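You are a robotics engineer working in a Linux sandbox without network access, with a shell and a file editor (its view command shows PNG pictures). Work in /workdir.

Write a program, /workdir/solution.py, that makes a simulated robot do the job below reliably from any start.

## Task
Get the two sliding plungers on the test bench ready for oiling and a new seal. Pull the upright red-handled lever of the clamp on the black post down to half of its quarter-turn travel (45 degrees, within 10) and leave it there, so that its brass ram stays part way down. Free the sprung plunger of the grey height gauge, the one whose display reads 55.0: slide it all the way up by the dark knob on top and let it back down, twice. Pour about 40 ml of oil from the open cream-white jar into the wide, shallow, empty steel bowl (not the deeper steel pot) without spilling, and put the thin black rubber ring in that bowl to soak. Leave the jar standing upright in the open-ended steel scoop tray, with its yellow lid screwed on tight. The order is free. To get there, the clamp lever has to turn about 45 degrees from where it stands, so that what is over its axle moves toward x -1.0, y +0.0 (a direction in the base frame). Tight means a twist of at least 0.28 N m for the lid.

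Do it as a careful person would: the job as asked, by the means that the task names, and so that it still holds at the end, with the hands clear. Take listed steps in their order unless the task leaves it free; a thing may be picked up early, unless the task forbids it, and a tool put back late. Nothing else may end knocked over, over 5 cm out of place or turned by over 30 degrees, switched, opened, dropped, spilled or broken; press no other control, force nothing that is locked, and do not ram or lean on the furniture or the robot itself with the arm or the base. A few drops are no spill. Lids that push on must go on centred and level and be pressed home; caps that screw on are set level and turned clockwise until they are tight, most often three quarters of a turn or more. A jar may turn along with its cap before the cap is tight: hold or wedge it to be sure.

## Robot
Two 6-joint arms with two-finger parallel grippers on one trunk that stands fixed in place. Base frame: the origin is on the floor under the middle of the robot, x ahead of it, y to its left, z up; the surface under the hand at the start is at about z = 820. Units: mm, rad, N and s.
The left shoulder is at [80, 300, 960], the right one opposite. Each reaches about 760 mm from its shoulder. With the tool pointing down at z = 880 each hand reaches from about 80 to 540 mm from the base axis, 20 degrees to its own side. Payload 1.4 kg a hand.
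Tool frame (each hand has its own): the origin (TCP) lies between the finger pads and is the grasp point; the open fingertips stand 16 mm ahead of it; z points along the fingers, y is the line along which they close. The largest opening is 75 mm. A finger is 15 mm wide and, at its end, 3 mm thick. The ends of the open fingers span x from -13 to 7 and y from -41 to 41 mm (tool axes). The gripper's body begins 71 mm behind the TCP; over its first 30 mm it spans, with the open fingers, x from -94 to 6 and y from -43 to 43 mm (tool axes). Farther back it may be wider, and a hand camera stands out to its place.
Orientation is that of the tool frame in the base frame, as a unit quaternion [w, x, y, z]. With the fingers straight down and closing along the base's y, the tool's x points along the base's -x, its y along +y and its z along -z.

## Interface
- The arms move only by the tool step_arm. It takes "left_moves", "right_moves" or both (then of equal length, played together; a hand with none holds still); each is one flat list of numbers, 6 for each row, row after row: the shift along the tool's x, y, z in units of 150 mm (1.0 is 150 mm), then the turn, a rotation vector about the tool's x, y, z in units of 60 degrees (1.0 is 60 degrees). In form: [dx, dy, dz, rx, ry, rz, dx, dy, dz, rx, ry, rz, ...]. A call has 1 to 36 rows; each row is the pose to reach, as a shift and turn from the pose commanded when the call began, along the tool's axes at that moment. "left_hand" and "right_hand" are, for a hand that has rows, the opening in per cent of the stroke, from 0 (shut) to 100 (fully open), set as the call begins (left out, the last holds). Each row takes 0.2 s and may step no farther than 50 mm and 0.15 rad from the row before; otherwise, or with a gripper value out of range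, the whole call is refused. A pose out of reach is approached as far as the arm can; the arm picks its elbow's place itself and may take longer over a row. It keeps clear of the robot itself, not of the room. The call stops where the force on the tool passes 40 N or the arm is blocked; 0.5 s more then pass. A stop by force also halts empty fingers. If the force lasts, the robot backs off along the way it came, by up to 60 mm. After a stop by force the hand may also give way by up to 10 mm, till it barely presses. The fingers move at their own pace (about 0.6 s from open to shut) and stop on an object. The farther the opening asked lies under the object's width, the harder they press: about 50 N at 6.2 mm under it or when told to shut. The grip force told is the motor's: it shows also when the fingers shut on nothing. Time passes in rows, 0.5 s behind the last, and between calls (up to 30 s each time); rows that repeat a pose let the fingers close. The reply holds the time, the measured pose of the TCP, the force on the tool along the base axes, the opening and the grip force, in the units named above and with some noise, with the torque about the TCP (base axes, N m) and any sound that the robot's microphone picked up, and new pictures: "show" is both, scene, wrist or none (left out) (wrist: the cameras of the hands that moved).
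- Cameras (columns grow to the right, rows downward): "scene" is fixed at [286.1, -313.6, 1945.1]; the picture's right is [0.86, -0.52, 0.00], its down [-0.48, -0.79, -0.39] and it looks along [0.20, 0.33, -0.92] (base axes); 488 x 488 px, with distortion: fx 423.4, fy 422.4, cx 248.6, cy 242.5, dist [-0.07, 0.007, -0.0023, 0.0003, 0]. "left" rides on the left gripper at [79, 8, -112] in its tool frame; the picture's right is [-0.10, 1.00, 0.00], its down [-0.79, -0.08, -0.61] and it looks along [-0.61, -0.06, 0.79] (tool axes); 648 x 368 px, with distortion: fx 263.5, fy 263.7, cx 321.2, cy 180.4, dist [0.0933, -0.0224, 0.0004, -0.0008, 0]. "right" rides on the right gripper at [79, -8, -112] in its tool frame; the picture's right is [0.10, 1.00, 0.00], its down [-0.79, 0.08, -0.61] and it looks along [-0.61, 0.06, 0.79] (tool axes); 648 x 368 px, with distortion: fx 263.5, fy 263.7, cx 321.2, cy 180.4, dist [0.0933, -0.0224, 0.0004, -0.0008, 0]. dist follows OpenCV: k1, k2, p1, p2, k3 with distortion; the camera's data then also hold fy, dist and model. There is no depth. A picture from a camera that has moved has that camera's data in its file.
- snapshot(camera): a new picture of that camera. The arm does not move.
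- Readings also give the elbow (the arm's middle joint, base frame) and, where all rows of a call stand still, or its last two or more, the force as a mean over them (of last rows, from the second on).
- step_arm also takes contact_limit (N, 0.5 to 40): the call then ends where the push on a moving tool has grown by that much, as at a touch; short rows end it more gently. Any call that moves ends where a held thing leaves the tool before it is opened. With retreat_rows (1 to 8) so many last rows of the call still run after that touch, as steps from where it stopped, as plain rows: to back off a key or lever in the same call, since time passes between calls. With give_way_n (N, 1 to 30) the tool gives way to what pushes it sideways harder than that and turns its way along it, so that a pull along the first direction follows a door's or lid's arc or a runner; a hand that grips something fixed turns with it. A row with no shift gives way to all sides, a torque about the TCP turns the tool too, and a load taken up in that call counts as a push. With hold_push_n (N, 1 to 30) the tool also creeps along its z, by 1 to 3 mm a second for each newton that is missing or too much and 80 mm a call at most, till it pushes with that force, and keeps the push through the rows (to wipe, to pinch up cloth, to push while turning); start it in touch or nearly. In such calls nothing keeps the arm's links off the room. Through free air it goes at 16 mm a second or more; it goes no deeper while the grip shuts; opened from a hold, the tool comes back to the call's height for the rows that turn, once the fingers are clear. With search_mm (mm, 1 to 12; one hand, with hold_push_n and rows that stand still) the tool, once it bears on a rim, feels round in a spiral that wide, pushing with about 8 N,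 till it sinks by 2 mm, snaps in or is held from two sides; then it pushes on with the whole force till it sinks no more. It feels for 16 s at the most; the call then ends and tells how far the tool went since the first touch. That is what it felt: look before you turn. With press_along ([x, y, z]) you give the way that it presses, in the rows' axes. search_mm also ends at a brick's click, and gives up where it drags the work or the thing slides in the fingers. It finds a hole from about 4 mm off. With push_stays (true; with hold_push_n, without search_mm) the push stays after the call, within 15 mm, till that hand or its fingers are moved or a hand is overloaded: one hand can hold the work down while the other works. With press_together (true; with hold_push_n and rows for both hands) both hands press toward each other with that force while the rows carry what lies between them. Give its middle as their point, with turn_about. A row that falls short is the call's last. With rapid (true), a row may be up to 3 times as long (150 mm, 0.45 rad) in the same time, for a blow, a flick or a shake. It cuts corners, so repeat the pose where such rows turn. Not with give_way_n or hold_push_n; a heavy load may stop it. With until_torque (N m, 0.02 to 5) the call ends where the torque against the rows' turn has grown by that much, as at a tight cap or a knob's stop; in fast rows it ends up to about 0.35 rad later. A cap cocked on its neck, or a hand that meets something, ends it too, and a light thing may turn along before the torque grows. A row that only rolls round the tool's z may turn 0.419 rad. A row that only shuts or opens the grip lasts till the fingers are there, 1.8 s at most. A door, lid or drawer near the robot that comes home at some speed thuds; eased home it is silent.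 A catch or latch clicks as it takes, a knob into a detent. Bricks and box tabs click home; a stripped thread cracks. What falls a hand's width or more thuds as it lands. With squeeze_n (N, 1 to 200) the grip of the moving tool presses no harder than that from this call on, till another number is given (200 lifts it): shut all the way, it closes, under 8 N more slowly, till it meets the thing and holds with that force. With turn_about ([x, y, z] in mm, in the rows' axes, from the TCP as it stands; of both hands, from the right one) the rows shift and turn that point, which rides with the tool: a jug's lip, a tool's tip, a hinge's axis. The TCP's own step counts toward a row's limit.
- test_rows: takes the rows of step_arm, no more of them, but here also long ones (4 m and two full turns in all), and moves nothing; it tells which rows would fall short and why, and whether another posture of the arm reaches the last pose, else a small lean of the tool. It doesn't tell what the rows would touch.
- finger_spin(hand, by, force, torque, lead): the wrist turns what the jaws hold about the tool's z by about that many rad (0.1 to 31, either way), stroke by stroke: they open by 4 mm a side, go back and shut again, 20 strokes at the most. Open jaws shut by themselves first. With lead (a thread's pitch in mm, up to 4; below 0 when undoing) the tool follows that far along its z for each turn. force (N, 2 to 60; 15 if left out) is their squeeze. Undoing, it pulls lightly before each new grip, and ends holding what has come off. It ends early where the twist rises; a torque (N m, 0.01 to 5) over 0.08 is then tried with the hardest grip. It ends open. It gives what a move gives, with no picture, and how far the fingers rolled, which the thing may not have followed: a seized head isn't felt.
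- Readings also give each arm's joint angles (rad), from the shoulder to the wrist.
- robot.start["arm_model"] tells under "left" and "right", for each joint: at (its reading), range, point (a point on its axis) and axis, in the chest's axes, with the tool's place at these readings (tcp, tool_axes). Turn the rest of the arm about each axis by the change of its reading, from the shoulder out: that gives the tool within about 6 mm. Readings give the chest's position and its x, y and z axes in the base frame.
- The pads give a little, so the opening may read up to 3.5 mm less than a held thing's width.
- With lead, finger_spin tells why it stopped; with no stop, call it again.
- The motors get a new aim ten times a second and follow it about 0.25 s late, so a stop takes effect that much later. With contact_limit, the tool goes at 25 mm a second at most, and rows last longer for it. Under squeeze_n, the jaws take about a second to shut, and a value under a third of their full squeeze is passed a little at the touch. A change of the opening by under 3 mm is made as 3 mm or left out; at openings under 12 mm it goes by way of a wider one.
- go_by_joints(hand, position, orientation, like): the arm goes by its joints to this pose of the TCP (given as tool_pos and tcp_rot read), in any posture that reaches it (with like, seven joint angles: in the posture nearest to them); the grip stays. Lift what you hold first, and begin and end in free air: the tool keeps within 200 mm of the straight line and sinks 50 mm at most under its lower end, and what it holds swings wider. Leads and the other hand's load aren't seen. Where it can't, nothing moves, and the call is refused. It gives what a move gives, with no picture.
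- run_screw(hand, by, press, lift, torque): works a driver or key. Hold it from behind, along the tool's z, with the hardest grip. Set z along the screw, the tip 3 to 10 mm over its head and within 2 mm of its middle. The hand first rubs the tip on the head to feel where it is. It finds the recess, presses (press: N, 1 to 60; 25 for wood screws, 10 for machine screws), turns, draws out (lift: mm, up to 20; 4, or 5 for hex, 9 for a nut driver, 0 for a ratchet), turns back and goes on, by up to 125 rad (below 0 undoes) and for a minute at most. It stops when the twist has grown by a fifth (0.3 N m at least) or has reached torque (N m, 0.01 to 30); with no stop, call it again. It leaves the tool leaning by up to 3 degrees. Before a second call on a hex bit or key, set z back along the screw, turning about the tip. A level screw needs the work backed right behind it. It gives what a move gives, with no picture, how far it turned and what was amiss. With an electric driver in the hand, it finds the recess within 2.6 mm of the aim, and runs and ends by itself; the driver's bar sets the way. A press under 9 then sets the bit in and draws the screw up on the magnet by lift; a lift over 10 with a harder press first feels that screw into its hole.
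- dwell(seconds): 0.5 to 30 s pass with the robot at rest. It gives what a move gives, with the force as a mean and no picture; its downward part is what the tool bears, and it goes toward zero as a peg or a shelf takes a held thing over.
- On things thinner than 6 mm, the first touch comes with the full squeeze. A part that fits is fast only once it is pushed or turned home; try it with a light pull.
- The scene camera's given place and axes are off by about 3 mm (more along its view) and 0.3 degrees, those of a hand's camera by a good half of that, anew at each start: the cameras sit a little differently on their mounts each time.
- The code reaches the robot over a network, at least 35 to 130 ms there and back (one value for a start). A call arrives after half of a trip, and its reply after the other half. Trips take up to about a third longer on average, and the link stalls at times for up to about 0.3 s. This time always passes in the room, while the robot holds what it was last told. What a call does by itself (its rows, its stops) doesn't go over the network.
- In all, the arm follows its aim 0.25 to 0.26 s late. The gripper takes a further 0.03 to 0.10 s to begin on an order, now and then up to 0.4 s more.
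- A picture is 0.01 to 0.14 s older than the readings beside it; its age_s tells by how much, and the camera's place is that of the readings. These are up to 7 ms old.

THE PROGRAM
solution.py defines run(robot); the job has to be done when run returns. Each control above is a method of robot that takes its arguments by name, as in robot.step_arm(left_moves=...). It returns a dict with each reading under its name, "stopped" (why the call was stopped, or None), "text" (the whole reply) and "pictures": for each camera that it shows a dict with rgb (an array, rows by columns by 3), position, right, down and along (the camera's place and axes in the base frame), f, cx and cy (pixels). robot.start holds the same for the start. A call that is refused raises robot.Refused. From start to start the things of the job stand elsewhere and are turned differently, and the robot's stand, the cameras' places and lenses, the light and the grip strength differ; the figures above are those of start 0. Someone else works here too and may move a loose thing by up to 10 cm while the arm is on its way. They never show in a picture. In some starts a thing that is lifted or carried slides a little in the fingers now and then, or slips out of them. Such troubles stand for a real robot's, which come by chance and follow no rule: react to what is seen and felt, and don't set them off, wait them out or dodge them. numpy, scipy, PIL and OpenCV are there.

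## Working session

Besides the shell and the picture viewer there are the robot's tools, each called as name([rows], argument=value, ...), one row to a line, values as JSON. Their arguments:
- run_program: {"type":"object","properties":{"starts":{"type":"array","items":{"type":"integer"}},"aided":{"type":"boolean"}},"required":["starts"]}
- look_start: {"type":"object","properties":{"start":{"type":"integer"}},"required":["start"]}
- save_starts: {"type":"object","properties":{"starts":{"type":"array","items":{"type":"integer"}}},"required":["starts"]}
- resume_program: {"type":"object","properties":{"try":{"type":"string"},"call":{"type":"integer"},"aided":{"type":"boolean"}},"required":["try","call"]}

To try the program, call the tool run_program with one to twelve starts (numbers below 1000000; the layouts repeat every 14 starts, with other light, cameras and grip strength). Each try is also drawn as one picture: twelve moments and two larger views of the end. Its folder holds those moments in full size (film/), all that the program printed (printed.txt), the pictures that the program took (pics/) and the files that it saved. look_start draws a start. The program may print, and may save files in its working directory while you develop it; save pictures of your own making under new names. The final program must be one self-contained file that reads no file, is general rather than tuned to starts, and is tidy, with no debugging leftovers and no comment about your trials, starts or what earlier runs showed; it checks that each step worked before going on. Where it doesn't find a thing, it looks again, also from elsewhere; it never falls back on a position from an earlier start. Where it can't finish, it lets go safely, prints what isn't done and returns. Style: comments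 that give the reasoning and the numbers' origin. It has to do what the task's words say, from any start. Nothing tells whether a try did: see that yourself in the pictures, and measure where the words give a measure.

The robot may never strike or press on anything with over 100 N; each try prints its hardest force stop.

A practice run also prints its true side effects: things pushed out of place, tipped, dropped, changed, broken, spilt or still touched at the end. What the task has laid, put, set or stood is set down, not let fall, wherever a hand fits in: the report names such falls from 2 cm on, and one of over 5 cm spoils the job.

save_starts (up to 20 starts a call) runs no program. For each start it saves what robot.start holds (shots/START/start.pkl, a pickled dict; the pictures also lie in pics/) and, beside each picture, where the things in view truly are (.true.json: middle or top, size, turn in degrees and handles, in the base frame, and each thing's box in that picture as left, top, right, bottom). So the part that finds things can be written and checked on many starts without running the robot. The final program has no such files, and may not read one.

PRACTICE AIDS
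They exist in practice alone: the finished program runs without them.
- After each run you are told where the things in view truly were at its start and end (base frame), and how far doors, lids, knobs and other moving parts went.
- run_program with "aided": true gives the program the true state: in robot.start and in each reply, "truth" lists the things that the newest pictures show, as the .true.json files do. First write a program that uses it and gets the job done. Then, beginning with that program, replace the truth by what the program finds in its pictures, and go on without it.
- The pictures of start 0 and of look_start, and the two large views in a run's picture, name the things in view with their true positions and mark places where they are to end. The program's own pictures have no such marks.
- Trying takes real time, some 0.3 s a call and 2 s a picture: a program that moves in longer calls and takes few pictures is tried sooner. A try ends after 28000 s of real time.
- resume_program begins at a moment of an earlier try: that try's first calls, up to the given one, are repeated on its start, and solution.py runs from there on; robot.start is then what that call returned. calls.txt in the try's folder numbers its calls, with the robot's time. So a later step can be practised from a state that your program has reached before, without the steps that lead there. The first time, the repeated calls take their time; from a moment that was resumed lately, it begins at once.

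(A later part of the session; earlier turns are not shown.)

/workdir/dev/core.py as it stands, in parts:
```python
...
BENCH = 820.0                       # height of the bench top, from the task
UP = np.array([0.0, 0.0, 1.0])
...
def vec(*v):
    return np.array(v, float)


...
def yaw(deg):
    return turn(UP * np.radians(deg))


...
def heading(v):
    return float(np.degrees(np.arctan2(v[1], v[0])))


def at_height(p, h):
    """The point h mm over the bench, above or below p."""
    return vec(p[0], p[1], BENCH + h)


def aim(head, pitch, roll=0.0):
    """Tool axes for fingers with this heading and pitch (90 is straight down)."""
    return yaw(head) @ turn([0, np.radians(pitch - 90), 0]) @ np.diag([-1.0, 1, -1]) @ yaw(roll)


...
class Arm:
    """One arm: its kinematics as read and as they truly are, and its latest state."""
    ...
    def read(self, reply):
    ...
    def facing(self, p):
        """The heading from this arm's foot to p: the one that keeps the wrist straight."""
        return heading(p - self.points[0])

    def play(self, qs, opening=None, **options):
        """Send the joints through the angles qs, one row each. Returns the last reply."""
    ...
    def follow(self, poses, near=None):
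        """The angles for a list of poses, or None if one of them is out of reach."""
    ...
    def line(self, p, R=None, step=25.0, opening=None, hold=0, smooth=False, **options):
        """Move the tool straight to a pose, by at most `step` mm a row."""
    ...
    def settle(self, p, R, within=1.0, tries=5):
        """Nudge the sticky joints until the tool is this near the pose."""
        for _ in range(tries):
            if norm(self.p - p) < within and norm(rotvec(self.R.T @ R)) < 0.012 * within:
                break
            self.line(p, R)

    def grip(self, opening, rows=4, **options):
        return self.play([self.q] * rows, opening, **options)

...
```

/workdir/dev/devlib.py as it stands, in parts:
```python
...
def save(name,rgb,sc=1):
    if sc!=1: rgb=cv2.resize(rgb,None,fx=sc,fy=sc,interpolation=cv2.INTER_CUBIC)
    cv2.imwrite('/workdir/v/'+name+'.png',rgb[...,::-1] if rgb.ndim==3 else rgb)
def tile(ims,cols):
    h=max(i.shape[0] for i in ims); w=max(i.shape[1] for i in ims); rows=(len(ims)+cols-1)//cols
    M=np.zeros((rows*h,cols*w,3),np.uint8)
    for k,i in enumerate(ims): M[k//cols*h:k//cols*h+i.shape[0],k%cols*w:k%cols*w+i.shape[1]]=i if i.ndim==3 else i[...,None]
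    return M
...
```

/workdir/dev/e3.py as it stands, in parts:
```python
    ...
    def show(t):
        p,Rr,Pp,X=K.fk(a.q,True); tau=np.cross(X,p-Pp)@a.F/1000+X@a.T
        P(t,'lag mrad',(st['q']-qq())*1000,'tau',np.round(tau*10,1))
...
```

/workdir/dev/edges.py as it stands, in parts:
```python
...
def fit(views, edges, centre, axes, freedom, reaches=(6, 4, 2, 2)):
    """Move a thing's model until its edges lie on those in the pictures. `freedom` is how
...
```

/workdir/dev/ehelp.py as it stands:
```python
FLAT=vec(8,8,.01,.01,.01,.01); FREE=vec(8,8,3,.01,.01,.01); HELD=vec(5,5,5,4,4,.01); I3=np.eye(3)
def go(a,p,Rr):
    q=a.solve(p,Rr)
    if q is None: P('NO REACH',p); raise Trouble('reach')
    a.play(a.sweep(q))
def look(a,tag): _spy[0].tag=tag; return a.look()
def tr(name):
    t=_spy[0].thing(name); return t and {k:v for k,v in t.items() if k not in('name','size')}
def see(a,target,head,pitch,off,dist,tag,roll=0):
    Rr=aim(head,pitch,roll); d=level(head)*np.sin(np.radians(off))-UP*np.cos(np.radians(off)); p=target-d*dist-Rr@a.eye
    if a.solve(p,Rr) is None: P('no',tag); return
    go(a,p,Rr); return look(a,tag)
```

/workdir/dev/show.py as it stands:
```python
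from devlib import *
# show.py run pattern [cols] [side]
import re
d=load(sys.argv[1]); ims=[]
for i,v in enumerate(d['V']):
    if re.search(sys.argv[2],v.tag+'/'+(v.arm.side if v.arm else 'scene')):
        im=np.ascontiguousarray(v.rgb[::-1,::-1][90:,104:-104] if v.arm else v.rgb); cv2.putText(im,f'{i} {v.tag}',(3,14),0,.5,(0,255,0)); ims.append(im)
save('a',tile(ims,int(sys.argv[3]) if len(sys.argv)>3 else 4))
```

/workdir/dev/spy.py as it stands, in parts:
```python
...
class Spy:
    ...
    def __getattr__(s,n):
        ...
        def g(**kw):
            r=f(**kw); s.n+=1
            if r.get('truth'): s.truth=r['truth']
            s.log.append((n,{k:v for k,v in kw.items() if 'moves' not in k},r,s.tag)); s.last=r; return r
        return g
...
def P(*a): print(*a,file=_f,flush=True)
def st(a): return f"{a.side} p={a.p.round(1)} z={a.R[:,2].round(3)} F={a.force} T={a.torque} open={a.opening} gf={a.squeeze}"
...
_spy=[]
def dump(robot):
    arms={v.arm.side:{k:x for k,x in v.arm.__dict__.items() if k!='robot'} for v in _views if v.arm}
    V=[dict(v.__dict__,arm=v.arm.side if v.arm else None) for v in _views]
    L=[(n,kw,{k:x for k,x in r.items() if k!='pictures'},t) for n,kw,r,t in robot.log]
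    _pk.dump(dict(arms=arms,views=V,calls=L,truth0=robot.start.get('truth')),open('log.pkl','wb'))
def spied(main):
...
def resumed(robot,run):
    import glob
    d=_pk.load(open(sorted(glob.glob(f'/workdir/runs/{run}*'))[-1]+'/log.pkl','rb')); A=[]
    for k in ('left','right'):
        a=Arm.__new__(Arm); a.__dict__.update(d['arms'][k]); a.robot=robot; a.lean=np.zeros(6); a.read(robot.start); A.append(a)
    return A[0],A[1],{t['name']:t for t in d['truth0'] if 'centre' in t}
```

```bash
cd /workdir/dev; python3 - <<'E'
from devlib import *
ims=[]
for run in ('008','009'):
    fs=sorted(glob.glob(f'/workdir/runs/{run}_start7/film/*'))
    print(fs)
    for f in fs[4:]:
        im=cv2.imread(f)[...,::-1]; s=im.shape[1]/488; im=np.ascontiguousarray(cv2.resize(im[int(170*s):int(370*s),int(180*s):int(400*s)],(440,400),interpolation=cv2.INTER_CUBIC)); cv2.putText(im,run+os.path.basename(f),(3,14),0,.5,(0,255,0)); ims.append(im)
save('a',tile(ims,4))
E
sed -n 75,100p ../runs/009_start7/calls.txt | tr '\n' ';'; echo;  sed -n 75,100p ../runs/008_start7/calls.txt | tr '\n' ';'
```

```text
['/workdir/runs/008_start7/film/00_0s.png', '/workdir/runs/008_start7/film/01_14s.png', '/workdir/runs/008_start7/film/02_25s.png', '/workdir/runs/008_start7/film/03_43s.png', '/workdir/runs/008_start7/film/04_55s.png', '/workdir/runs/008_start7/film/05_66s.png', '/workdir/runs/008_start7/film/06_78s.png', '/workdir/runs/008_start7/film/07_90s.png', '/workdir/runs/008_start7/film/08_102s.png', '/workdir/runs/008_start7/film/09_123s.png', '/workdir/runs/008_start7/film/10_137s.png', '/workdir/runs/008_start7/film/11_152s.png']
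['/workdir/runs/009_start7/film/00_46s.png', '/workdir/runs/009_start7/film/01_57s.png', '/workdir/runs/009_start7/film/02_63s.png', '/workdir/runs/009_start7/film/03_75s.png', '/workdir/runs/009_start7/film/04_87s.png', '/workdir/runs/009_start7/film/05_93s.png', '/workdir/runs/009_start7/film/06_108s.png', '/workdir/runs/009_start7/film/07_116s.png', '/workdir/runs/009_start7/film/08_130s.png', '/workdir/runs/009_start7/film/09_147s.png', '/workdir/runs/009_start7/film/10_157s.png', '/workdir/runs/009_start7/film/11_166s.png']
75 93.6 s snapshot;76 94.6 s step_arm;77 94.7 s snapshot;78 96.3 s step_arm;79 97.8 s step_arm;80 99.4 s step_arm;81 99.5 s snapshot;82 102.3 s step_arm;83 102.4 s snapshot;84 107.6 s step_arm;85 110.0 s step_arm;86 112.0 s step_arm;87 116.2 s step_arm;88 116.3 s snapshot;89 116.4 s snapshot;90 119.8 s step_arm;91 119.9 s snapshot;92 120.0 s snapshot;93 123.2 s step_arm;94 123.2 s snapshot;95 123.3 s snapshot;96 126.5 s step_arm;97 126.6 s snapshot;98 126.7 s snapshot;99 129.9 s step_arm;100 130.0 s snapshot;
75 93.6 s snapshot;76 94.6 s step_arm;77 94.7 s snapshot;78 96.3 s step_arm;79 97.8 s step_arm;80 99.4 s step_arm;81 99.5 s snapshot;82 102.3 s step_arm;83 102.4 s snapshot;84 107.6 s step_arm;85 110.0 s step_arm;86 112.0 s step_arm;87 116.2 s step_arm;88 116.3 s snapshot;89 116.4 s snapshot;90 119.8 s step_arm;91 119.8 s snapshot;92 119.9 s snapshot;93 123.1 s step_arm;94 123.2 s snapshot;95 123.3 s snapshot;96 126.5 s step_arm;97 126.6 s snapshot;98 126.7 s snapshot;99 129.8 s step_arm;100 129.9 s snapshot;
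```

View /workdir/v/a.png

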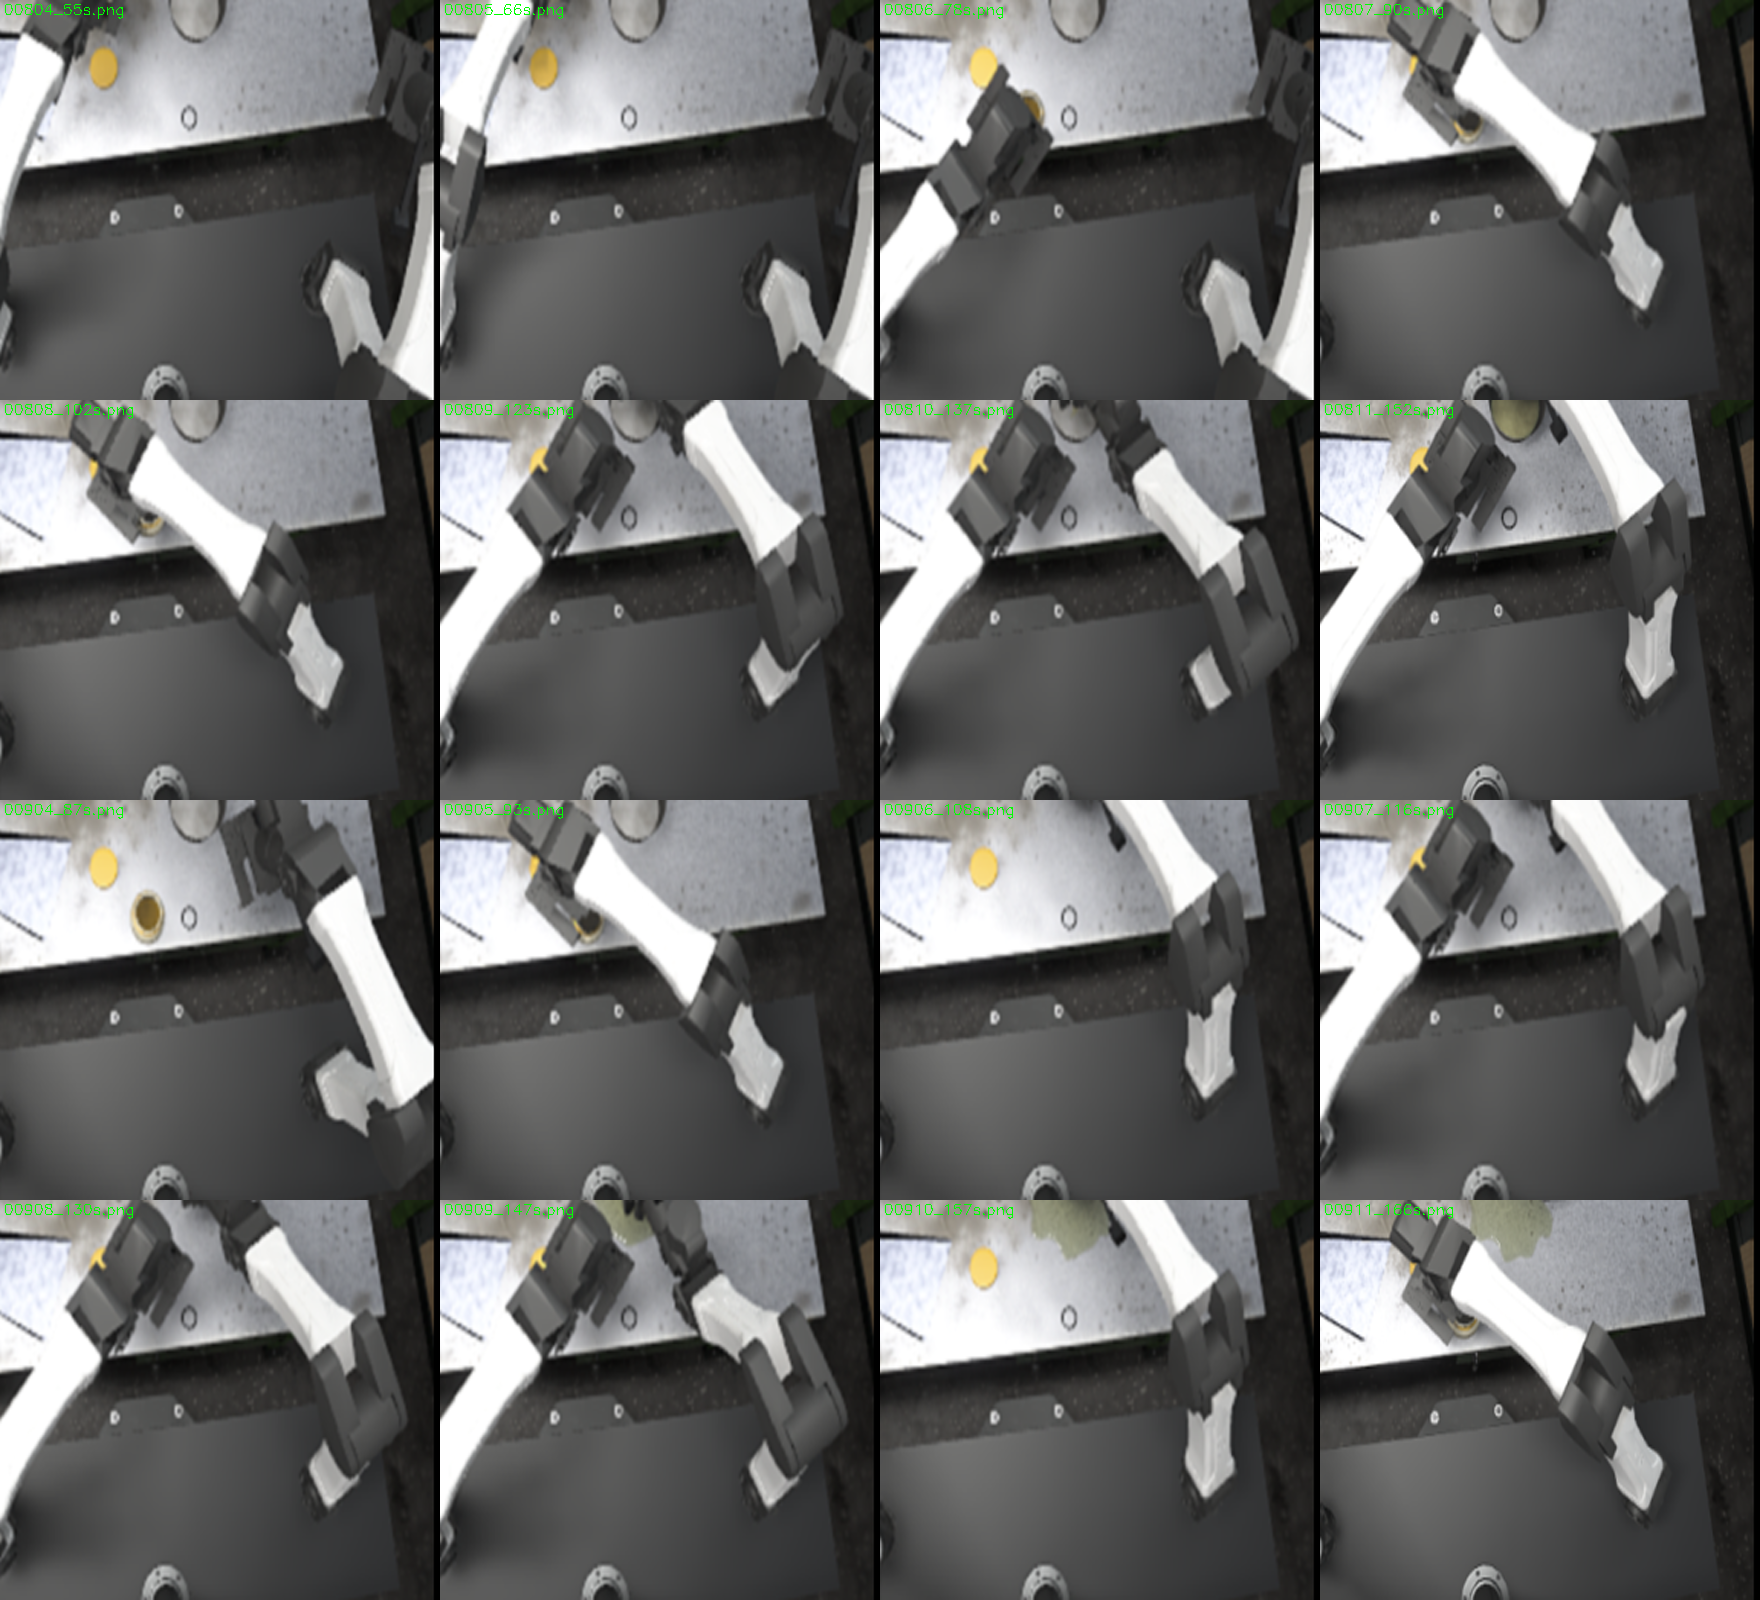

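```bash
cd /workdir/dev; cat > t16.py <<'E'
from devlib import *
def retained(tilt,r=31.5,floor=3,sh=54,head=0):
    h=np.arange(floor,88,.25)+.125; rr=np.interp(h,[sh,68.2],[r,23.4])
    # offset of the oil's edge from the axis, toward the lip
    t=np.radians(tilt); s=23.4-((88-h)*np.cos(t)+head)/np.sin(t); c=np.clip(s/rr,-1,1)
    return (rr**2*(np.arccos(c)-c*np.sqrt(1-c*c))).sum()*.25/1000
for r in (31,31.5,32):
  for head in (0,1.5):
    V0=np.pi*r*r*37.5/1000
    print(r,head,'V0 %.0f'%V0,[(t,round(V0-retained(t,r,head=head),1)) for t in (58,60,62,65,70,75,80.5)])
E
python3 t16.py
```

```text
31 0 V0 113 [(58, np.float64(-18.3)), (60, np.float64(-9.6)), (62, np.float64(-0.8)), (65, np.float64(12.3)), (70, np.float64(33.6)), (75, np.float64(53.5)), (80.5, np.float64(73.4))]
31 1.5 V0 113 [(58, np.float64(-25.2)), (60, np.float64(-16.8)), (62, np.float64(-8.0)), (65, np.float64(5.2)), (70, np.float64(26.7)), (75, np.float64(47.1)), (80.5, np.float64(67.6))]
31.5 0 V0 117 [(58, np.float64(-18.2)), (60, np.float64(-9.3)), (62, np.float64(-0.4)), (65, np.float64(13.0)), (70, np.float64(34.7)), (75, np.float64(54.9)), (80.5, np.float64(75.1))]
31.5 1.5 V0 117 [(58, np.float64(-25.2)), (60, np.float64(-16.6)), (62, np.float64(-7.7)), (65, np.float64(5.8)), (70, np.float64(27.7)), (75, np.float64(48.3)), (80.5, np.float64(69.2))]
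32 0 V0 121 [(58, np.float64(-18.0)), (60, np.float64(-9.0)), (62, np.float64(0.1)), (65, np.float64(13.8)), (70, np.float64(35.7)), (75, np.float64(56.3)), (80.5, np.float64(76.9))]
32 1.5 V0 121 [(58, np.float64(-25.2)), (60, np.float64(-16.4)), (62, np.float64(-7.3)), (65, np.float64(6.4)), (70, np.float64(28.7)), (75, np.float64(49.6)), (80.5, np.float64(70.8))]
```

```bash
cd /workdir/dev
cat > e7.py <<'E'
@spied
def run(robot):
    L,R,T=resumed(robot,'006'); C=lambda n:at_height(T[n]['centre'],0); JAR='assembly oil jar'
    jar=C(JAR)+[3,2,0]
    go(L,vec(330,200,1000),aim(-20,70))
    Rr=aim(L.facing(jar),55)
    for back in (130,70):
        p=jar+42*UP-back*Rr[:,2]; L.line(p,Rr); L.settle(p,Rr); v=look(L,'pre')
        j,_,sh,n=fit([v],jar_edges,jar,I3,FREE); P('jar',j,sh,n,L.p-p); jar=j
    g=jar+42*UP; L.line(g-20*Rr[:,2],Rr,step=12); L.line(g,Rr,step=6); L.grip(0); P(st(L))
    L.line(L.p+UP*40,step=8,smooth=True)
    W=vec(310,10,BENCH); R2=aim(L.facing(W),55)
    L.line(W+72*UP,R2,step=20,smooth=True)
    L.line(W+50*UP,R2,step=8); r=L.line(W+34*UP,R2,step=2,contact_limit=5); P(r['stopped'],st(L))
    L.grip(75); L.line(L.p-90*R2[:,2],step=12); v=look(L,'set'); P(tr(JAR))
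    jar,_,sh,n=fit([v],jar_edges,W,I3,FLAT); P('jar',jar,sh,n)
    L.line(L.p+40*UP)
    lid=C('lid')+[3,1,0]; Rr=aim(L.facing(lid),90,0)
    for h in (115,60):
        p=lid+h*UP; L.line(p,Rr); L.settle(p,Rr); v=look(L,'lid'); lid,_,sh,n=fit([v],lid_edges,lid,I3,FLAT); P('lid',lid,sh,n)
    L.line(lid+28*UP,Rr,step=8); r=L.line(lid+8*UP,Rr,step=2,contact_limit=5); P(r['stopped'],st(L))
    L.line(L.p+2*UP,Rr); P(st(L)); L.grip(0); P(st(L)); look(L,'lidheld')
    L.line(lid+120*UP,step=12); v=look(L,'lidup'); P(tr('lid'),st(L))
    c,ax,sh,n=fit([v],lid_edges,L.p-18*UP,I3,HELD); inh=L.R.T@(c-L.p); P('lid in hand',inh,L.R.T@ax[:,2],sh,n)
    Rr=aim(L.facing(jar),90,-60)
    for h in (104,95):
        p=jar+h*UP-Rr@inh; L.line(p,Rr,step=12); L.settle(p,Rr); v=look(L,'over'); j,_,sh,n=fit([v],jar_edges,jar,I3,FLAT); P('jar',j,sh,n,L.p-p); jar=j
    r=L.line(jar+66*UP-Rr@inh,Rr,step=1.5,contact_limit=5); P(r['stopped'],st(L),L.p+L.R@inh-jar); look(L,'on'); P(tr('lid'),tr(JAR))
    def twist(deg,n=6,**kw):
        p0,R0=L.p,L.R; R0=aim(heading(-R0[:,0]),90)
        qs=L.follow([(p0,R0@yaw(a)) for a in np.linspace(0,deg,n+1)[1:]])
        r=L.play(qs+qs[-1:]*2,**kw); P(deg,r['stopped'],st(L),L.p+L.R@inh-jar,L.q[5].round(2)); look(L,'turn'); P('    ',tr('lid'),tr(JAR)); return r
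    for rep in range(4):
        for k in range(4 if rep==0 else 5): r=twist(40,hold_push_n=12 if rep<2 else 28)
        if rep==0: P(r['text'])
        L.line(L.p,L.R); L.grip(72); twist(-200 if rep==0 else -200,20); L.grip(0)
E
cat core.py edges.py models.py survey.py spy.py ehelp.py e7.py > ../solution.py
```

```text
(no output)
```

resume_program(try="006_start7", call=36, aided=true)

```text
start 7: the program crashed; ended at 116 s after 63 calls; force stops 0; side effects: none; picture: runs/010_start7/film.png
truly, at the start (base frame, mm): clamp lever middle [688.0, -208.0, 1068.0], turned to 0.0 degrees (shut 0.0, open 90.0); gauge lifting knob middle [670.0, 110.0, 1030.0], slid to -0.0 (shut 0.0, open 40.0); rubber o-ring middle [304.0, -89.0, 822.0], turned 153.0 degrees; weigh bowl top [462.0, -121.0, 824.0], turned -54.0 degrees; assembly oil jar middle [519.0, 50.0, 864.0], turned -132.0 degrees; weighing bowl middle [462.0, -121.0, 848.0], turned -54.0 degrees; steel scoop tray top [395.0, 268.0, 822.0], turned 76.0 degrees; steel scoop tray middle [384.0, 246.0, 855.0], turned 76.0 degrees; lid middle [390.0, 80.0, 827.0], turned -180.0 degrees; dust cap middle [628.0, 386.0, 889.0], turned -180.0 degrees; capped sample valve middle [628.0, 386.0, 862.0], turned -180.0 degrees; water pot middle [650.0, -330.0, 865.0], turned 180.0 degrees; tally button middle [650.0, 242.0, 880.0], slid to -0.0 (shut 0.0, open 4.0); dust cap middle [628.0, 434.0, 889.0], turned -180.0 degrees; capped sample valve middle [628.0, 434.0, 862.0], turned -180.0 degrees; tally zero button middle [650.0, 215.0, 880.0], slid to -0.0 (shut 0.0, open 4.0)
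truly, at the end (base frame, mm): clamp lever middle [688.0, -208.0, 1068.0], turned to 0.0 degrees (shut 0.0, open 90.0); gauge lifting knob middle [670.0, 110.0, 1030.0], slid to -0.0 (shut 0.0, open 40.0); rubber o-ring middle [304.0, -89.0, 822.0], turned 153.0 degrees; weigh bowl top [462.0, -121.0, 824.0], turned -54.0 degrees; assembly oil jar middle [310.0, 17.0, 864.0], turned 148.0 degrees; weighing bowl middle [462.0, -121.0, 848.0], turned -54.0 degrees; steel scoop tray top [395.0, 268.0, 822.0], turned 76.0 degrees; lid middle [310.0, 17.0, 906.0], turned 65.0 degrees; steel scoop tray middle [384.0, 246.0, 855.0], turned 76.0 degrees; marker cap middle [623.0, -60.0, 830.0], turned -10.0 degrees; marker pen middle [632.0, -10.0, 829.0], turned -10.0 degrees; tally zero button middle [650.0, 215.0, 880.0], slid to -0.0 (shut 0.0, open 4.0); sprung seal head middle [660.0, -180.0, 929.0], slid to -0.0 (shut 0.0, open 5.0); clamp ram middle [660.0, -180.0, 982.0], slid to 0.0 (shut 0.0, open 33.0); tally button middle [650.0, 242.0, 880.0], slid to -0.0 (shut 0.0, open 4.0); sponge middle [630.0, -445.0, 836.0]
truly, parts that move: clamp lever turns from 0 (shut) to 90 (open) degrees: 0 at the start, 0 to 0 on the way, 0 at the end; gauge lifting knob slides from 0 (shut) to 40 (open) mm: -0 at the start, -0 to -0 on the way, -0 at the end; tally button slides from 0 (shut) to 4 (open) mm: -0 at the start, -0 to -0 on the way, -0 at the end; tally zero button slides from 0 (shut) to 4 (open) mm: -0 at the start, -0 to -0 on the way, -0 at the end; clamp ram slides from 0 (shut) to 33 (open) mm: 0 at the start, 0 to 0 on the way, 0 at the end; sprung seal head slides from 0 (shut) to 5 (open) mm: -0 at the start, -0 to -0 on the way, -0 at the end; tester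 power switch turns from 0 (shut) to 60 (open) degrees: 0 at the start, 0 to 0 on the way, 0 at the end
Traceback (most recent call last):
  File "solution.py", line 626, in run
    try: main(r)
         ~~~~^^^
  File "solution.py", line 682, in run
    L.line(L.p,L.R); L.grip(72); twist(-200 if rep==0 else -200,20); L.grip(0)
                                 ~~~~~^^^^^^^^^^^^^^^^^^^^^^^^^^^^^
  File "solution.py", line 678, in twist
    r=L.play(qs+qs[-1:]*2,**kw); P(deg,r['stopped'],st(L),L.p+L.R@inh-jar,L.q[5].round(2)); look(L,'turn'); P('    ',tr('lid'),tr(JAR)); return r
  File "solution.py", line 194, in play
    reply = self.robot.step_arm(**call)
  File "solution.py", line 600, in g
    r=f(**kw); s.n+=1
Refused: row 1 steps farther than a row can; nothing moved
```

```bash
cd /workdir/dev; cut -c1-900 ../runs/010_start7/out.txt | sed "s/'centre'//g; s/'foot_top_z'//g"; python3 show.py 010 '^(lid|over|on|turn)' 4
```

```text
jar [521.05  51.55 819.26] 0.9265531301498413 147 [ 0.34 -1.34  1.42]
jar [520.4   51.48 819.56] 0.9036833643913269 146 [ 0.11 -0.29  0.04]
left p=[521.1  49.9 862. ] z=[ 0.51 -0.27 -0.82] F=[-2.62  1.92  0.53] T=[-0.04  0.03 -0.04] open=65.1 gf=59.8
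stopped in row 7 (left hand): the force on the tool changed by as much as was asked; the commanded pose now lies on the row's line, as far along as the tool got left p=[312.2   7.3 864.1] z=[ 0.38 -0.44 -0.81] F=[-0.1 -0.4 -0.1] T=[0.02 0.02 0.01] open=65.1 gf=59.7
{: [310.0, 7.0, 864.0], 'yaw': -153.0, 'tilt': 0, : [820.0, 908.0]}
jar [313.67   7.33 820.  ] 0.8095238208770752 147
lid [393.83  82.01 820.  ] 0.9277108311653137 83
lid [391.72  80.66 820.  ] 0.9156626462936401 83
stopped in row 3 (left hand): the force on the tool changed by as much as was asked; the commanded pose now lies on the row's line, as far along as the tool got left p=[389.   80.  845.5] z=[-0.01  0.01 -1.  ] F=[-3.2  3.5 -0.6] T=[ 0.01 -0.03  0.01] open=75.0 gf=0.1
left p=[388.4  78.9 845.5] z=[-0.01 -0.   -1.  ] F=[ 0.8 -0.9  0.8] T=[ 0.04 -0.08  0.02] open=75.0 gf=0.2
left p=[387.6  78.6 845.8] z=[-0.01 -0.   -1.  ] F=[ 0.61 -0.24  0.12] T=[ 0.03 -0.02  0.01] open=56.2 gf=60.8
{: [389.0, 77.0, 919.0], 'yaw': 179.0, 'tilt': 0, : [911.0, 926.0]} left p=[390.7  80.3 936.2] z=[-0.01  0.   -1.  ] F=[-2.7  1.5 -1.1] T=[ 0.01 -0.08  0.02] open=56.2 gf=59.5
lid in hand [-2.11  0.13 25.88] [ 0.02  0.   -1.  ] 1.0 63
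jar [313.53   7.74 820.  ] 0.4026230275630951 175 [0.4  0.28 0.3 ]
jar [313.89   8.4  820.  ] 0.38999804854393005 171 [ 2.26 -0.4  -0.83]
stopped in row 2 (left hand): the force on the tool changed by as much as was asked; the commanded pose now lies on the row's line, as far along as the tool got left p=[313.1   7.2 940.3] z=[-0.  0. -1.] F=[-0.9  0.6 -0.9] T=[0.06 0.01 0.08] open=56.2 gf=59.5 [ 1.25 -0.6  94.45]
{: [311.0, 5.0, 922.0], 'yaw': -136.0, 'tilt': 1, : [914.0, 930.0]} {: [310.0, 7.0, 864.0], 'yaw': -153.0, 'tilt': 0, : [820.0, 908.0]}
40 None left p=[306.5   8.3 932.7] z=[-0.01 -0.02 -1.  ] F=[-1.7   1.9  11.29] T=[ 0.13 -0.04  0.08] open=56.2 gf=60.1 [-5.6  -1.55 86.79] 0.32
     {: [305.0, 7.0, 916.0], 'yaw': -176.0, 'tilt': 1, : [908.0, 924.0]} {: [305.0, 8.0, 864.0], 'yaw': -169.0, 'tilt': 0, : [820.0, 908.0]}
40 None left p=[310.9  15.5 924.4] z=[ 0.01  0.02 -1.  ] F=[ 2.43 -2.28 12.47] T=[-0.1   0.27  0.05] open=56.2 gf=59.5 [-1.8   5.57 78.53] -0.31
     {: [310.0, 15.0, 907.0], 'yaw': 144.0, 'tilt': 1, : [899.0, 916.0]} {: [311.0, 16.0, 864.0], 'yaw': 155.0, 'tilt': 1, : [819.0, 909.0]}
40 None left p=[311.1  14.4 923.7] z=[ 0.01 -0.   -1.  ] F=[ 1.29 -2.04 13.3 ] T=[0.03 0.36 0.1 ] open=56.2 gf=60.1 [-3.05  3.86 77.82] -0.95
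     {: [310.0, 14.0, 907.0], 'yaw': 104.0, 'tilt': 1, : [899.0, 915.0]} {: [311.0, 14.0, 864.0], 'yaw': 148.0, 'tilt': 1, : [820.0, 909.0]}
40 None left p=[312.4  13.8 923.3] z=[ 0.01 -0.   -1.  ] F=[-1.33  1.74 12.15] T=[0.14 0.36 0.08] open=56.2 gf=59.9 [-3.01  4.14 77.44] -1.63
     {: [311.0, 13.0, 906.0], 'yaw': 64.0, 'tilt': 0, : [899.0, 914.0]} {: [311.0, 13.0, 864.0], 'yaw': 148.0, 'tilt': 0, : [820.0, 908.0]}
time: 112.4
left_tool_pos: [312.9, 15.6, 924.6]
left_tcp_rot: [-0.01, 0.963, 0.269, 0.01]
left_force: [-1.4, 1.4, 11.9]
left_mean force: [-1.33, 1.74, 12.15]
left_torque: [0.14, 0.36, 0.08]
left_opening: 56.2
left_gripper_force: 59.9
left_joint angles: [0.97, 0.424, 0.0, 1.534, 1.196, 1.595, -1.625]
left_elbow: [132.9, 194.2, 1200.9]
right_tool_pos: [254.7, -421.6, 1025.4]
right_tcp_rot: [0.221, 0.248, 0.941, -0.059]
right_force: [-1.1, 0.3, 0.4]
right_mean force: [0.16, 0.29, 0.21]
right_torque: [0.0, 0.0, 0.0]
right_opening: 75.0
right_gripper_force: 0.0
right_joint angles: [-0.565, -0.403, 0.0, 1.986, 1.098, 1.55, -0.045]
right_elbow: [-11.1, -254.8, 1203.0]
left joints allow a turn about the tool's z of: [0.349, -3.84]
chest position: [0.0, -0.1, 959.9]
chest axes: [[1.0, 0.0, 0.0001], [0.0, 1.0, 0.0], [-0.0001, 0.0, 1.0]]
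```

View /workdir/v/a.png

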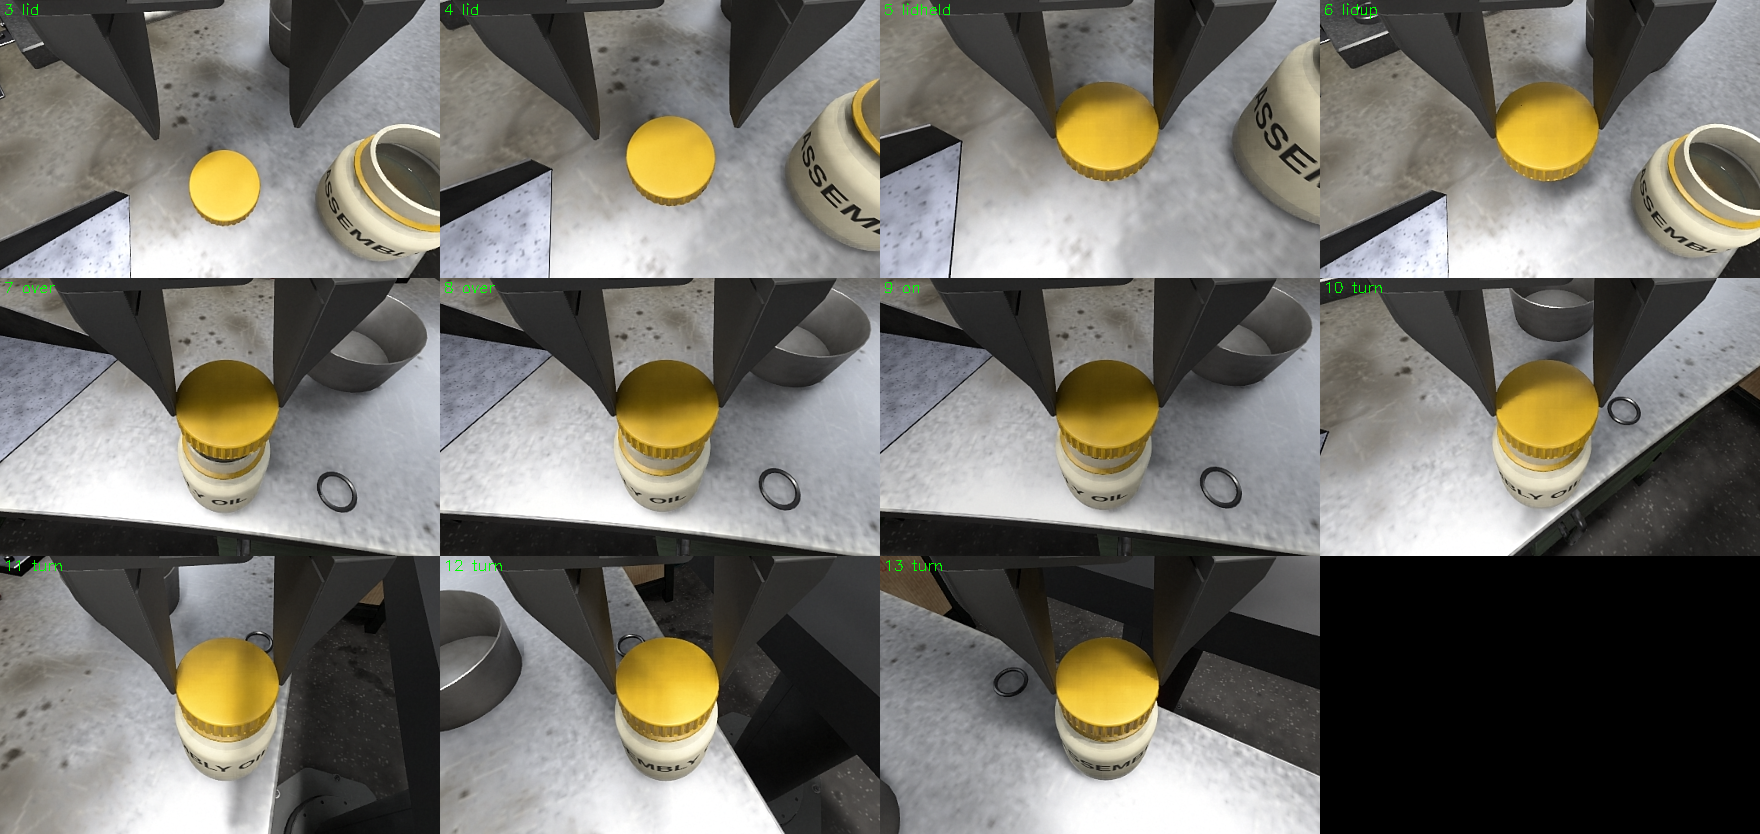

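```bash
cd /workdir/dev; python3 - <<'E'
s=open('spy.py').read()
s=s.replace("{k:v for k,v in kw.items() if 'moves' not in k}","kw")
s=s.replace("truth0=robot.start.get('truth'))","truth0=robot.start.get('truth'),plays=_plays,start={k:x for k,x in robot.start.items() if k!='pictures'})")
s+='''_plays=[]
_pl=Arm.play
def _play(self,qs,opening=None,**o):
    qs=list(qs); e=dict(side=self.side,q0=self.q.copy(),lean0=self.lean.copy(),qs=np.array(qs),opening=opening,o=o,call=_spy[0].n,tag=_spy[0].tag)
    r=_pl(self,qs,opening,**o); e.update(q1=self.q.copy(),lean1=self.lean.copy(),F=self.force,T=self.torque,stopped=r['stopped'],open=self.opening); _plays.append(e); return r
Arm.play=_play
'''
open('spy.py','w').write(s)
s=open('e7.py').read()
s=s.replace("L.line(lid+28*UP,Rr,step=8); r=L.line(lid+8*UP,Rr,step=2,contact_limit=5); P(r['stopped'],st(L))\n    L.line(L.p+2*UP,Rr); P(st(L));","L.line(lid+19*UP,Rr,step=8); L.settle(lid+19*UP,Rr); P(st(L));")
s=s.replace("L.line(W+50*UP,R2,step=8); r=L.line(W+34*UP,R2,step=2,contact_limit=5); P(r['stopped'],st(L))","L.line(W+50*UP,R2,step=8)\n    for k in range(4): L.line(L.p-4*UP,R2,step=2); P(st(L))")
s=s.replace("Rr=aim(L.facing(jar),90,-60)","Rr=aim(L.facing(jar),90,-100)")
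s=s.replace("r=L.line(jar+66*UP-Rr@inh,Rr,step=1.5,contact_limit=5); P(r['stopped'],st(L),L.p+L.R@inh-jar); look(L,'on'); P(tr('lid'),tr(JAR))","""for k in range(8): L.line(at_height(jar-Rr@inh,L.p[2]-BENCH-4),Rr,step=2); P(st(L),L.p+L.R@inh-jar)
    look(L,'on'); P(tr('lid'),tr(JAR))""")
s=s[:s.index("    for rep in range(4):")]+'''    for rep in range(3):
        for k in range(5): r=twist(40,hold_push_n=12 if rep<2 else 28)
        L.line(L.p,L.R); P(st(L)); L.grip(72); P(st(L)); twist(-200,30); L.grip(0)
    for k in range(2): r=twist(40,hold_push_n=12)
    L.line(L.p+40*UP); look(L,'lift'); P(st(L),tr('lid'),tr(JAR))
'''
open('e7.py','w').write(s)
E
cat core.py edges.py models.py survey.py spy.py ehelp.py e7.py > ../solution.py
```

```text
(no output)
```

resume_program(try="006_start7", call=36, aided=true)

```text
start 7: the program crashed; ended at 134 s after 80 calls; force stops 0; side effects: oil jar is still touched; picture: runs/011_start7/film.png
truly, at the start (base frame, mm): clamp lever middle [688.0, -208.0, 1068.0], turned to 0.0 degrees (shut 0.0, open 90.0); gauge lifting knob middle [670.0, 110.0, 1030.0], slid to -0.0 (shut 0.0, open 40.0); rubber o-ring middle [304.0, -89.0, 822.0], turned 153.0 degrees; weigh bowl top [462.0, -121.0, 824.0], turned -54.0 degrees; assembly oil jar middle [519.0, 50.0, 864.0], turned -132.0 degrees; weighing bowl middle [462.0, -121.0, 848.0], turned -54.0 degrees; steel scoop tray top [395.0, 268.0, 822.0], turned 76.0 degrees; steel scoop tray middle [384.0, 246.0, 855.0], turned 76.0 degrees; lid middle [390.0, 80.0, 827.0], turned -180.0 degrees; dust cap middle [628.0, 386.0, 889.0], turned -180.0 degrees; capped sample valve middle [628.0, 386.0, 862.0], turned -180.0 degrees; water pot middle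 [650.0, -330.0, 865.0], turned 180.0 degrees; tally button middle [650.0, 242.0, 880.0], slid to -0.0 (shut 0.0, open 4.0); dust cap middle [628.0, 434.0, 889.0], turned -180.0 degrees; capped sample valve middle [628.0, 434.0, 862.0], turned -180.0 degrees; tally zero button middle [650.0, 215.0, 880.0], slid to -0.0 (shut 0.0, open 4.0)
truly, at the end (base frame, mm): clamp lever middle [688.0, -208.0, 1068.0], turned to 0.0 degrees (shut 0.0, open 90.0); gauge lifting knob middle [670.0, 110.0, 1030.0], slid to -0.0 (shut 0.0, open 40.0); rubber o-ring middle [304.0, -89.0, 822.0], turned 153.0 degrees; weigh bowl top [462.0, -121.0, 824.0], turned -54.0 degrees; assembly oil jar middle [313.0, -6.0, 864.0], turned 29.0 degrees; weighing bowl middle [462.0, -121.0, 848.0], turned -54.0 degrees; steel scoop tray top [395.0, 268.0, 822.0], turned 76.0 degrees; lid middle [313.0, -6.0, 907.0], turned 85.0 degrees; steel scoop tray middle [384.0, 246.0, 855.0], turned 76.0 degrees; marker cap middle [623.0, -60.0, 830.0], turned -10.0 degrees; marker pen middle [632.0, -10.0, 829.0], turned -10.0 degrees; sprung seal head middle [660.0, -180.0, 929.0], slid to -0.0 (shut 0.0, open 5.0); clamp ram middle [660.0, -180.0, 982.0], slid to 0.0 (shut 0.0, open 33.0); tally zero button middle [650.0, 215.0, 880.0], slid to -0.0 (shut 0.0, open 4.0); tally button middle [650.0, 242.0, 880.0], slid to -0.0 (shut 0.0, open 4.0); sponge middle [630.0, -445.0, 836.0]
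truly, parts that move: clamp lever turns from 0 (shut) to 90 (open) degrees: 0 at the start, 0 to 0 on the way, 0 at the end; gauge lifting knob slides from 0 (shut) to 40 (open) mm: -0 at the start, -0 to -0 on the way, -0 at the end; tally button slides from 0 (shut) to 4 (open) mm: -0 at the start, -0 to -0 on the way, -0 at the end; tally zero button slides from 0 (shut) to 4 (open) mm: -0 at the start, -0 to -0 on the way, -0 at the end; clamp ram slides from 0 (shut) to 33 (open) mm: 0 at the start, 0 to 0 on the way, 0 at the end; sprung seal head slides from 0 (shut) to 5 (open) mm: -0 at the start, -0 to -0 on the way, -0 at the end; tester power switch turns from 0 (shut) to 60 (open) degrees: 0 at the start, 0 to 0 on the way, 0 at the end
Traceback (most recent call last):
  File "solution.py", line 626, in run
    try: main(r)
         ~~~~^^^
  File "solution.py", line 688, in run
    L.line(L.p,L.R); P(st(L)); L.grip(72); P(st(L)); twist(-200,30); L.grip(0)
                                                     ~~~~~^^^^^^^^^
  File "solution.py", line 685, in twist
    r=L.play(qs+qs[-1:]*2,**kw); P(deg,r['stopped'],st(L),L.p+L.R@inh-jar,L.q[5].round(2)); look(L,'turn'); P('    ',tr('lid'),tr(JAR)); return r
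  File "solution.py", line 639, in _play
    r=_pl(self,qs,opening,**o); e.update(q1=self.q.copy(),lean1=self.lean.copy(),F=self.force,T=self.torque,stopped=r['stopped'],open=self.opening); _plays.append(e); return r
  File "solution.py", line 194, in play
    reply = self.robot.step_arm(**call)
  File "solution.py", line 600, in g
    r=f(**kw); s.n+=1
Refused: row 1 steps farther than a row can; nothing moved
```

```bash
cd /workdir/dev; cut -c1-300 ../runs/011_start7/out.txt | sed "s/'centre'//g; s/'foot_top_z'//g; s/left //; s/open=.*gf=[0-9.]*//; s/\.0\b//g"
```

```text
jar [521.84  53.58 819.61] 0.9215224981307983 147 [ 0.14  0.37 -0.17]
jar [520.34  51.04 819.74] 0.9370108842849731 146 [ 0.61 -1.68  0.32]
p=[521.3  50.7 863.4] z=[ 0.51 -0.27 -0.82] F=[-1.99  1.43  0.73] T=[0.07 0.11 0.  ] 
p=[308.8  10.  867.9] z=[ 0.38 -0.44 -0.82] F=[0.4 0.4 1.9] T=[ 0.12  0.03 -0.03] 
p=[309.4  10.3 865.4] z=[ 0.38 -0.43 -0.82] F=[-1.5  1.5  0.8] T=[ 0.07  0.02 -0.04] 
p=[310.8   8.5 865. ] z=[ 0.38 -0.44 -0.81] F=[-1.   2.   4.6] T=[0.14 0.14 0.04] 
p=[311.6   7.2 865.3] z=[ 0.39 -0.44 -0.81] F=[-3.5  3.4  3.1] T=[ 0.2   0.11 -0.06] 
{: [310, 7, 864], 'yaw': -152, 'tilt': 0, : [820, 908]}
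jar [313.64   8.44 820.  ] 0.822730541229248 147
lid [392.58  80.18 820.  ] 0.8674699068069458 83
lid [392.01  80.51 820.  ] 0.9277108311653137 83
p=[391.6  80.6 838.6] z=[ 0.  0. -1.] F=[-0.2 -0.1  0. ] T=[-0.05  0.01 -0.01] 
p=[391.7  80.8 838.5] z=[ 0.  0. -1.] F=[-1.86  1.5   0.2 ] T=[-0.05  0.02  0.02] 
{: [391, 79, 924], 'yaw': 180, 'tilt': 1, : [916, 932]} p=[392.3  79.8 934.9] z=[-0.01  0.01 -1.  ] F=[-2.   3.2 -2.3] T=[-0.02  0.01 -0.02] 
lid in hand [-0.67  0.03 19.51] [ 0.02  0.01 -1.  ] 1 58
jar [312.68   7.68 820.  ] 0.4926522374153137 175 [-0.35 -0.08  0.28]
jar [312.68   7.78 820.  ] 0.43397802114486694 167 [-2.78  0.62 -0.32]
p=[314.3   6.8 932.6] z=[ 0. -0. -1.] F=[ 0.2 -0.8  0.9] T=[0.02 0.04 0.01]  [ 2.07 -0.47 93.1 ]
p=[310.7   6.  927.3] z=[ 0. -0. -1.] F=[0.  1.5 0.1] T=[ 0.04  0.02 -0.02]  [-1.56 -1.35 87.81]
p=[312.9   7.3 926.9] z=[ 0. -0. -1.] F=[ 1.8 -1.9  2.7] T=[ 0.1   0.04 -0.02]  [ 0.63 -0.03 87.41]
p=[312.2   6.4 926.5] z=[ 0. -0. -1.] F=[-1.6  1.7  3.4] T=[0.07 0.02 0.02]  [-0.07 -0.9  87.  ]
p=[313.    7.2 926.4] z=[ 0. -0. -1.] F=[ 1.3 -1.4  6.4] T=[0.19 0.05 0.01]  [ 0.76 -0.11 86.91]
p=[311.2   6.6 926.5] z=[ 0.01 -0.01 -1.  ] F=[-0.1 -0.8  7.8] T=[0.22 0.04 0.03]  [-0.96 -0.92 86.97]
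p=[311.5   6.5 926.3] z=[ 0.   -0.01 -1.  ] F=[-4.   5.   4.8] T=[ 0.09  0.05 -0.02]  [-0.72 -0.9  86.74]
p=[313.1   7.6 926. ] z=[-0. -0. -1.] F=[ 0.7 -1.6 10.7] T=[0.31 0.07 0.02]  [ 0.79  0.29 86.5 ]
{: [310, 4, 915], 'yaw': -96, 'tilt': 0, : [908, 923]} {: [310, 7, 864], 'yaw': -152, 'tilt': 0, : [820, 908]}
40 None p=[310.3  13.4 925.3] z=[-0.    0.01 -1.  ] F=[-3.49  5.09 12.81] T=[ 0.03 -0.22  0.14]  [-1.77  5.83 85.78] 0.96
     {: [308, 13, 915], 'yaw': -135, 'tilt': 0, : [908, 923]} {: [313, 13, 864], 'yaw': -178, 'tilt': 0, : [820, 908]}
40 None p=[318.7  13.5 924.3] z=[ 0.03 -0.01 -1.  ] F=[-0.38  4.56 14.91] T=[-0.29 -0.18  0.09]  [ 7.24  5.23 84.83] 0.31
     {: [318, 14, 915], 'yaw': -175, 'tilt': 3, : [905, 924]} {: [323, 11, 864], 'yaw': 146, 'tilt': 0, : [820, 908]}
40 None p=[327.6   4.6 924.9] z=[ 0.04 -0.04 -1.  ] F=[ 3.1  -0.85 14.61] T=[-0.25  0.01  0.04]  [16.03 -4.6  85.43] -0.32
     {: [328, 4, 915], 'yaw': 145, 'tilt': 4, : [905, 924]} {: [331, 0, 865], 'yaw': 108, 'tilt': 2, : [819, 910]}
40 None p=[330.1  -5.7 925.5] z=[ 0.01 -0.03 -1.  ] F=[ 4.16 -4.75 14.3 ] T=[-0.22  0.2   0.1 ]  [ 17.48 -14.68  86.01] -0.97
     {: [331, -7, 915], 'yaw': 104, 'tilt': 2, : [906, 924]} {: [330, -13, 864], 'yaw': 69, 'tilt': 1, : [820, 909]}
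40 None p=[326.7 -11.7 925.4] z=[-0.01 -0.01 -1.  ] F=[ 0.93 -4.07 12.99] T=[-0.15  0.26  0.07]  [ 13.36 -20.11  85.94] -1.65
     {: [325, -16, 915], 'yaw': 63, 'tilt': 1, : [907, 923]} {: [321, -19, 864], 'yaw': 30, 'tilt': 0, : [820, 908]}
p=[326.8 -11.6 925.4] z=[-0.01 -0.01 -1.  ] F=[ 0.72 -3.29 13.24] T=[-0.14  0.26  0.04] 
p=[317.4   2.2 898.6] z=[-0.06  0.07 -1.  ] F=[-1.9   1.6   2.87] T=[-0.02 -0.07 -0.02] 
```

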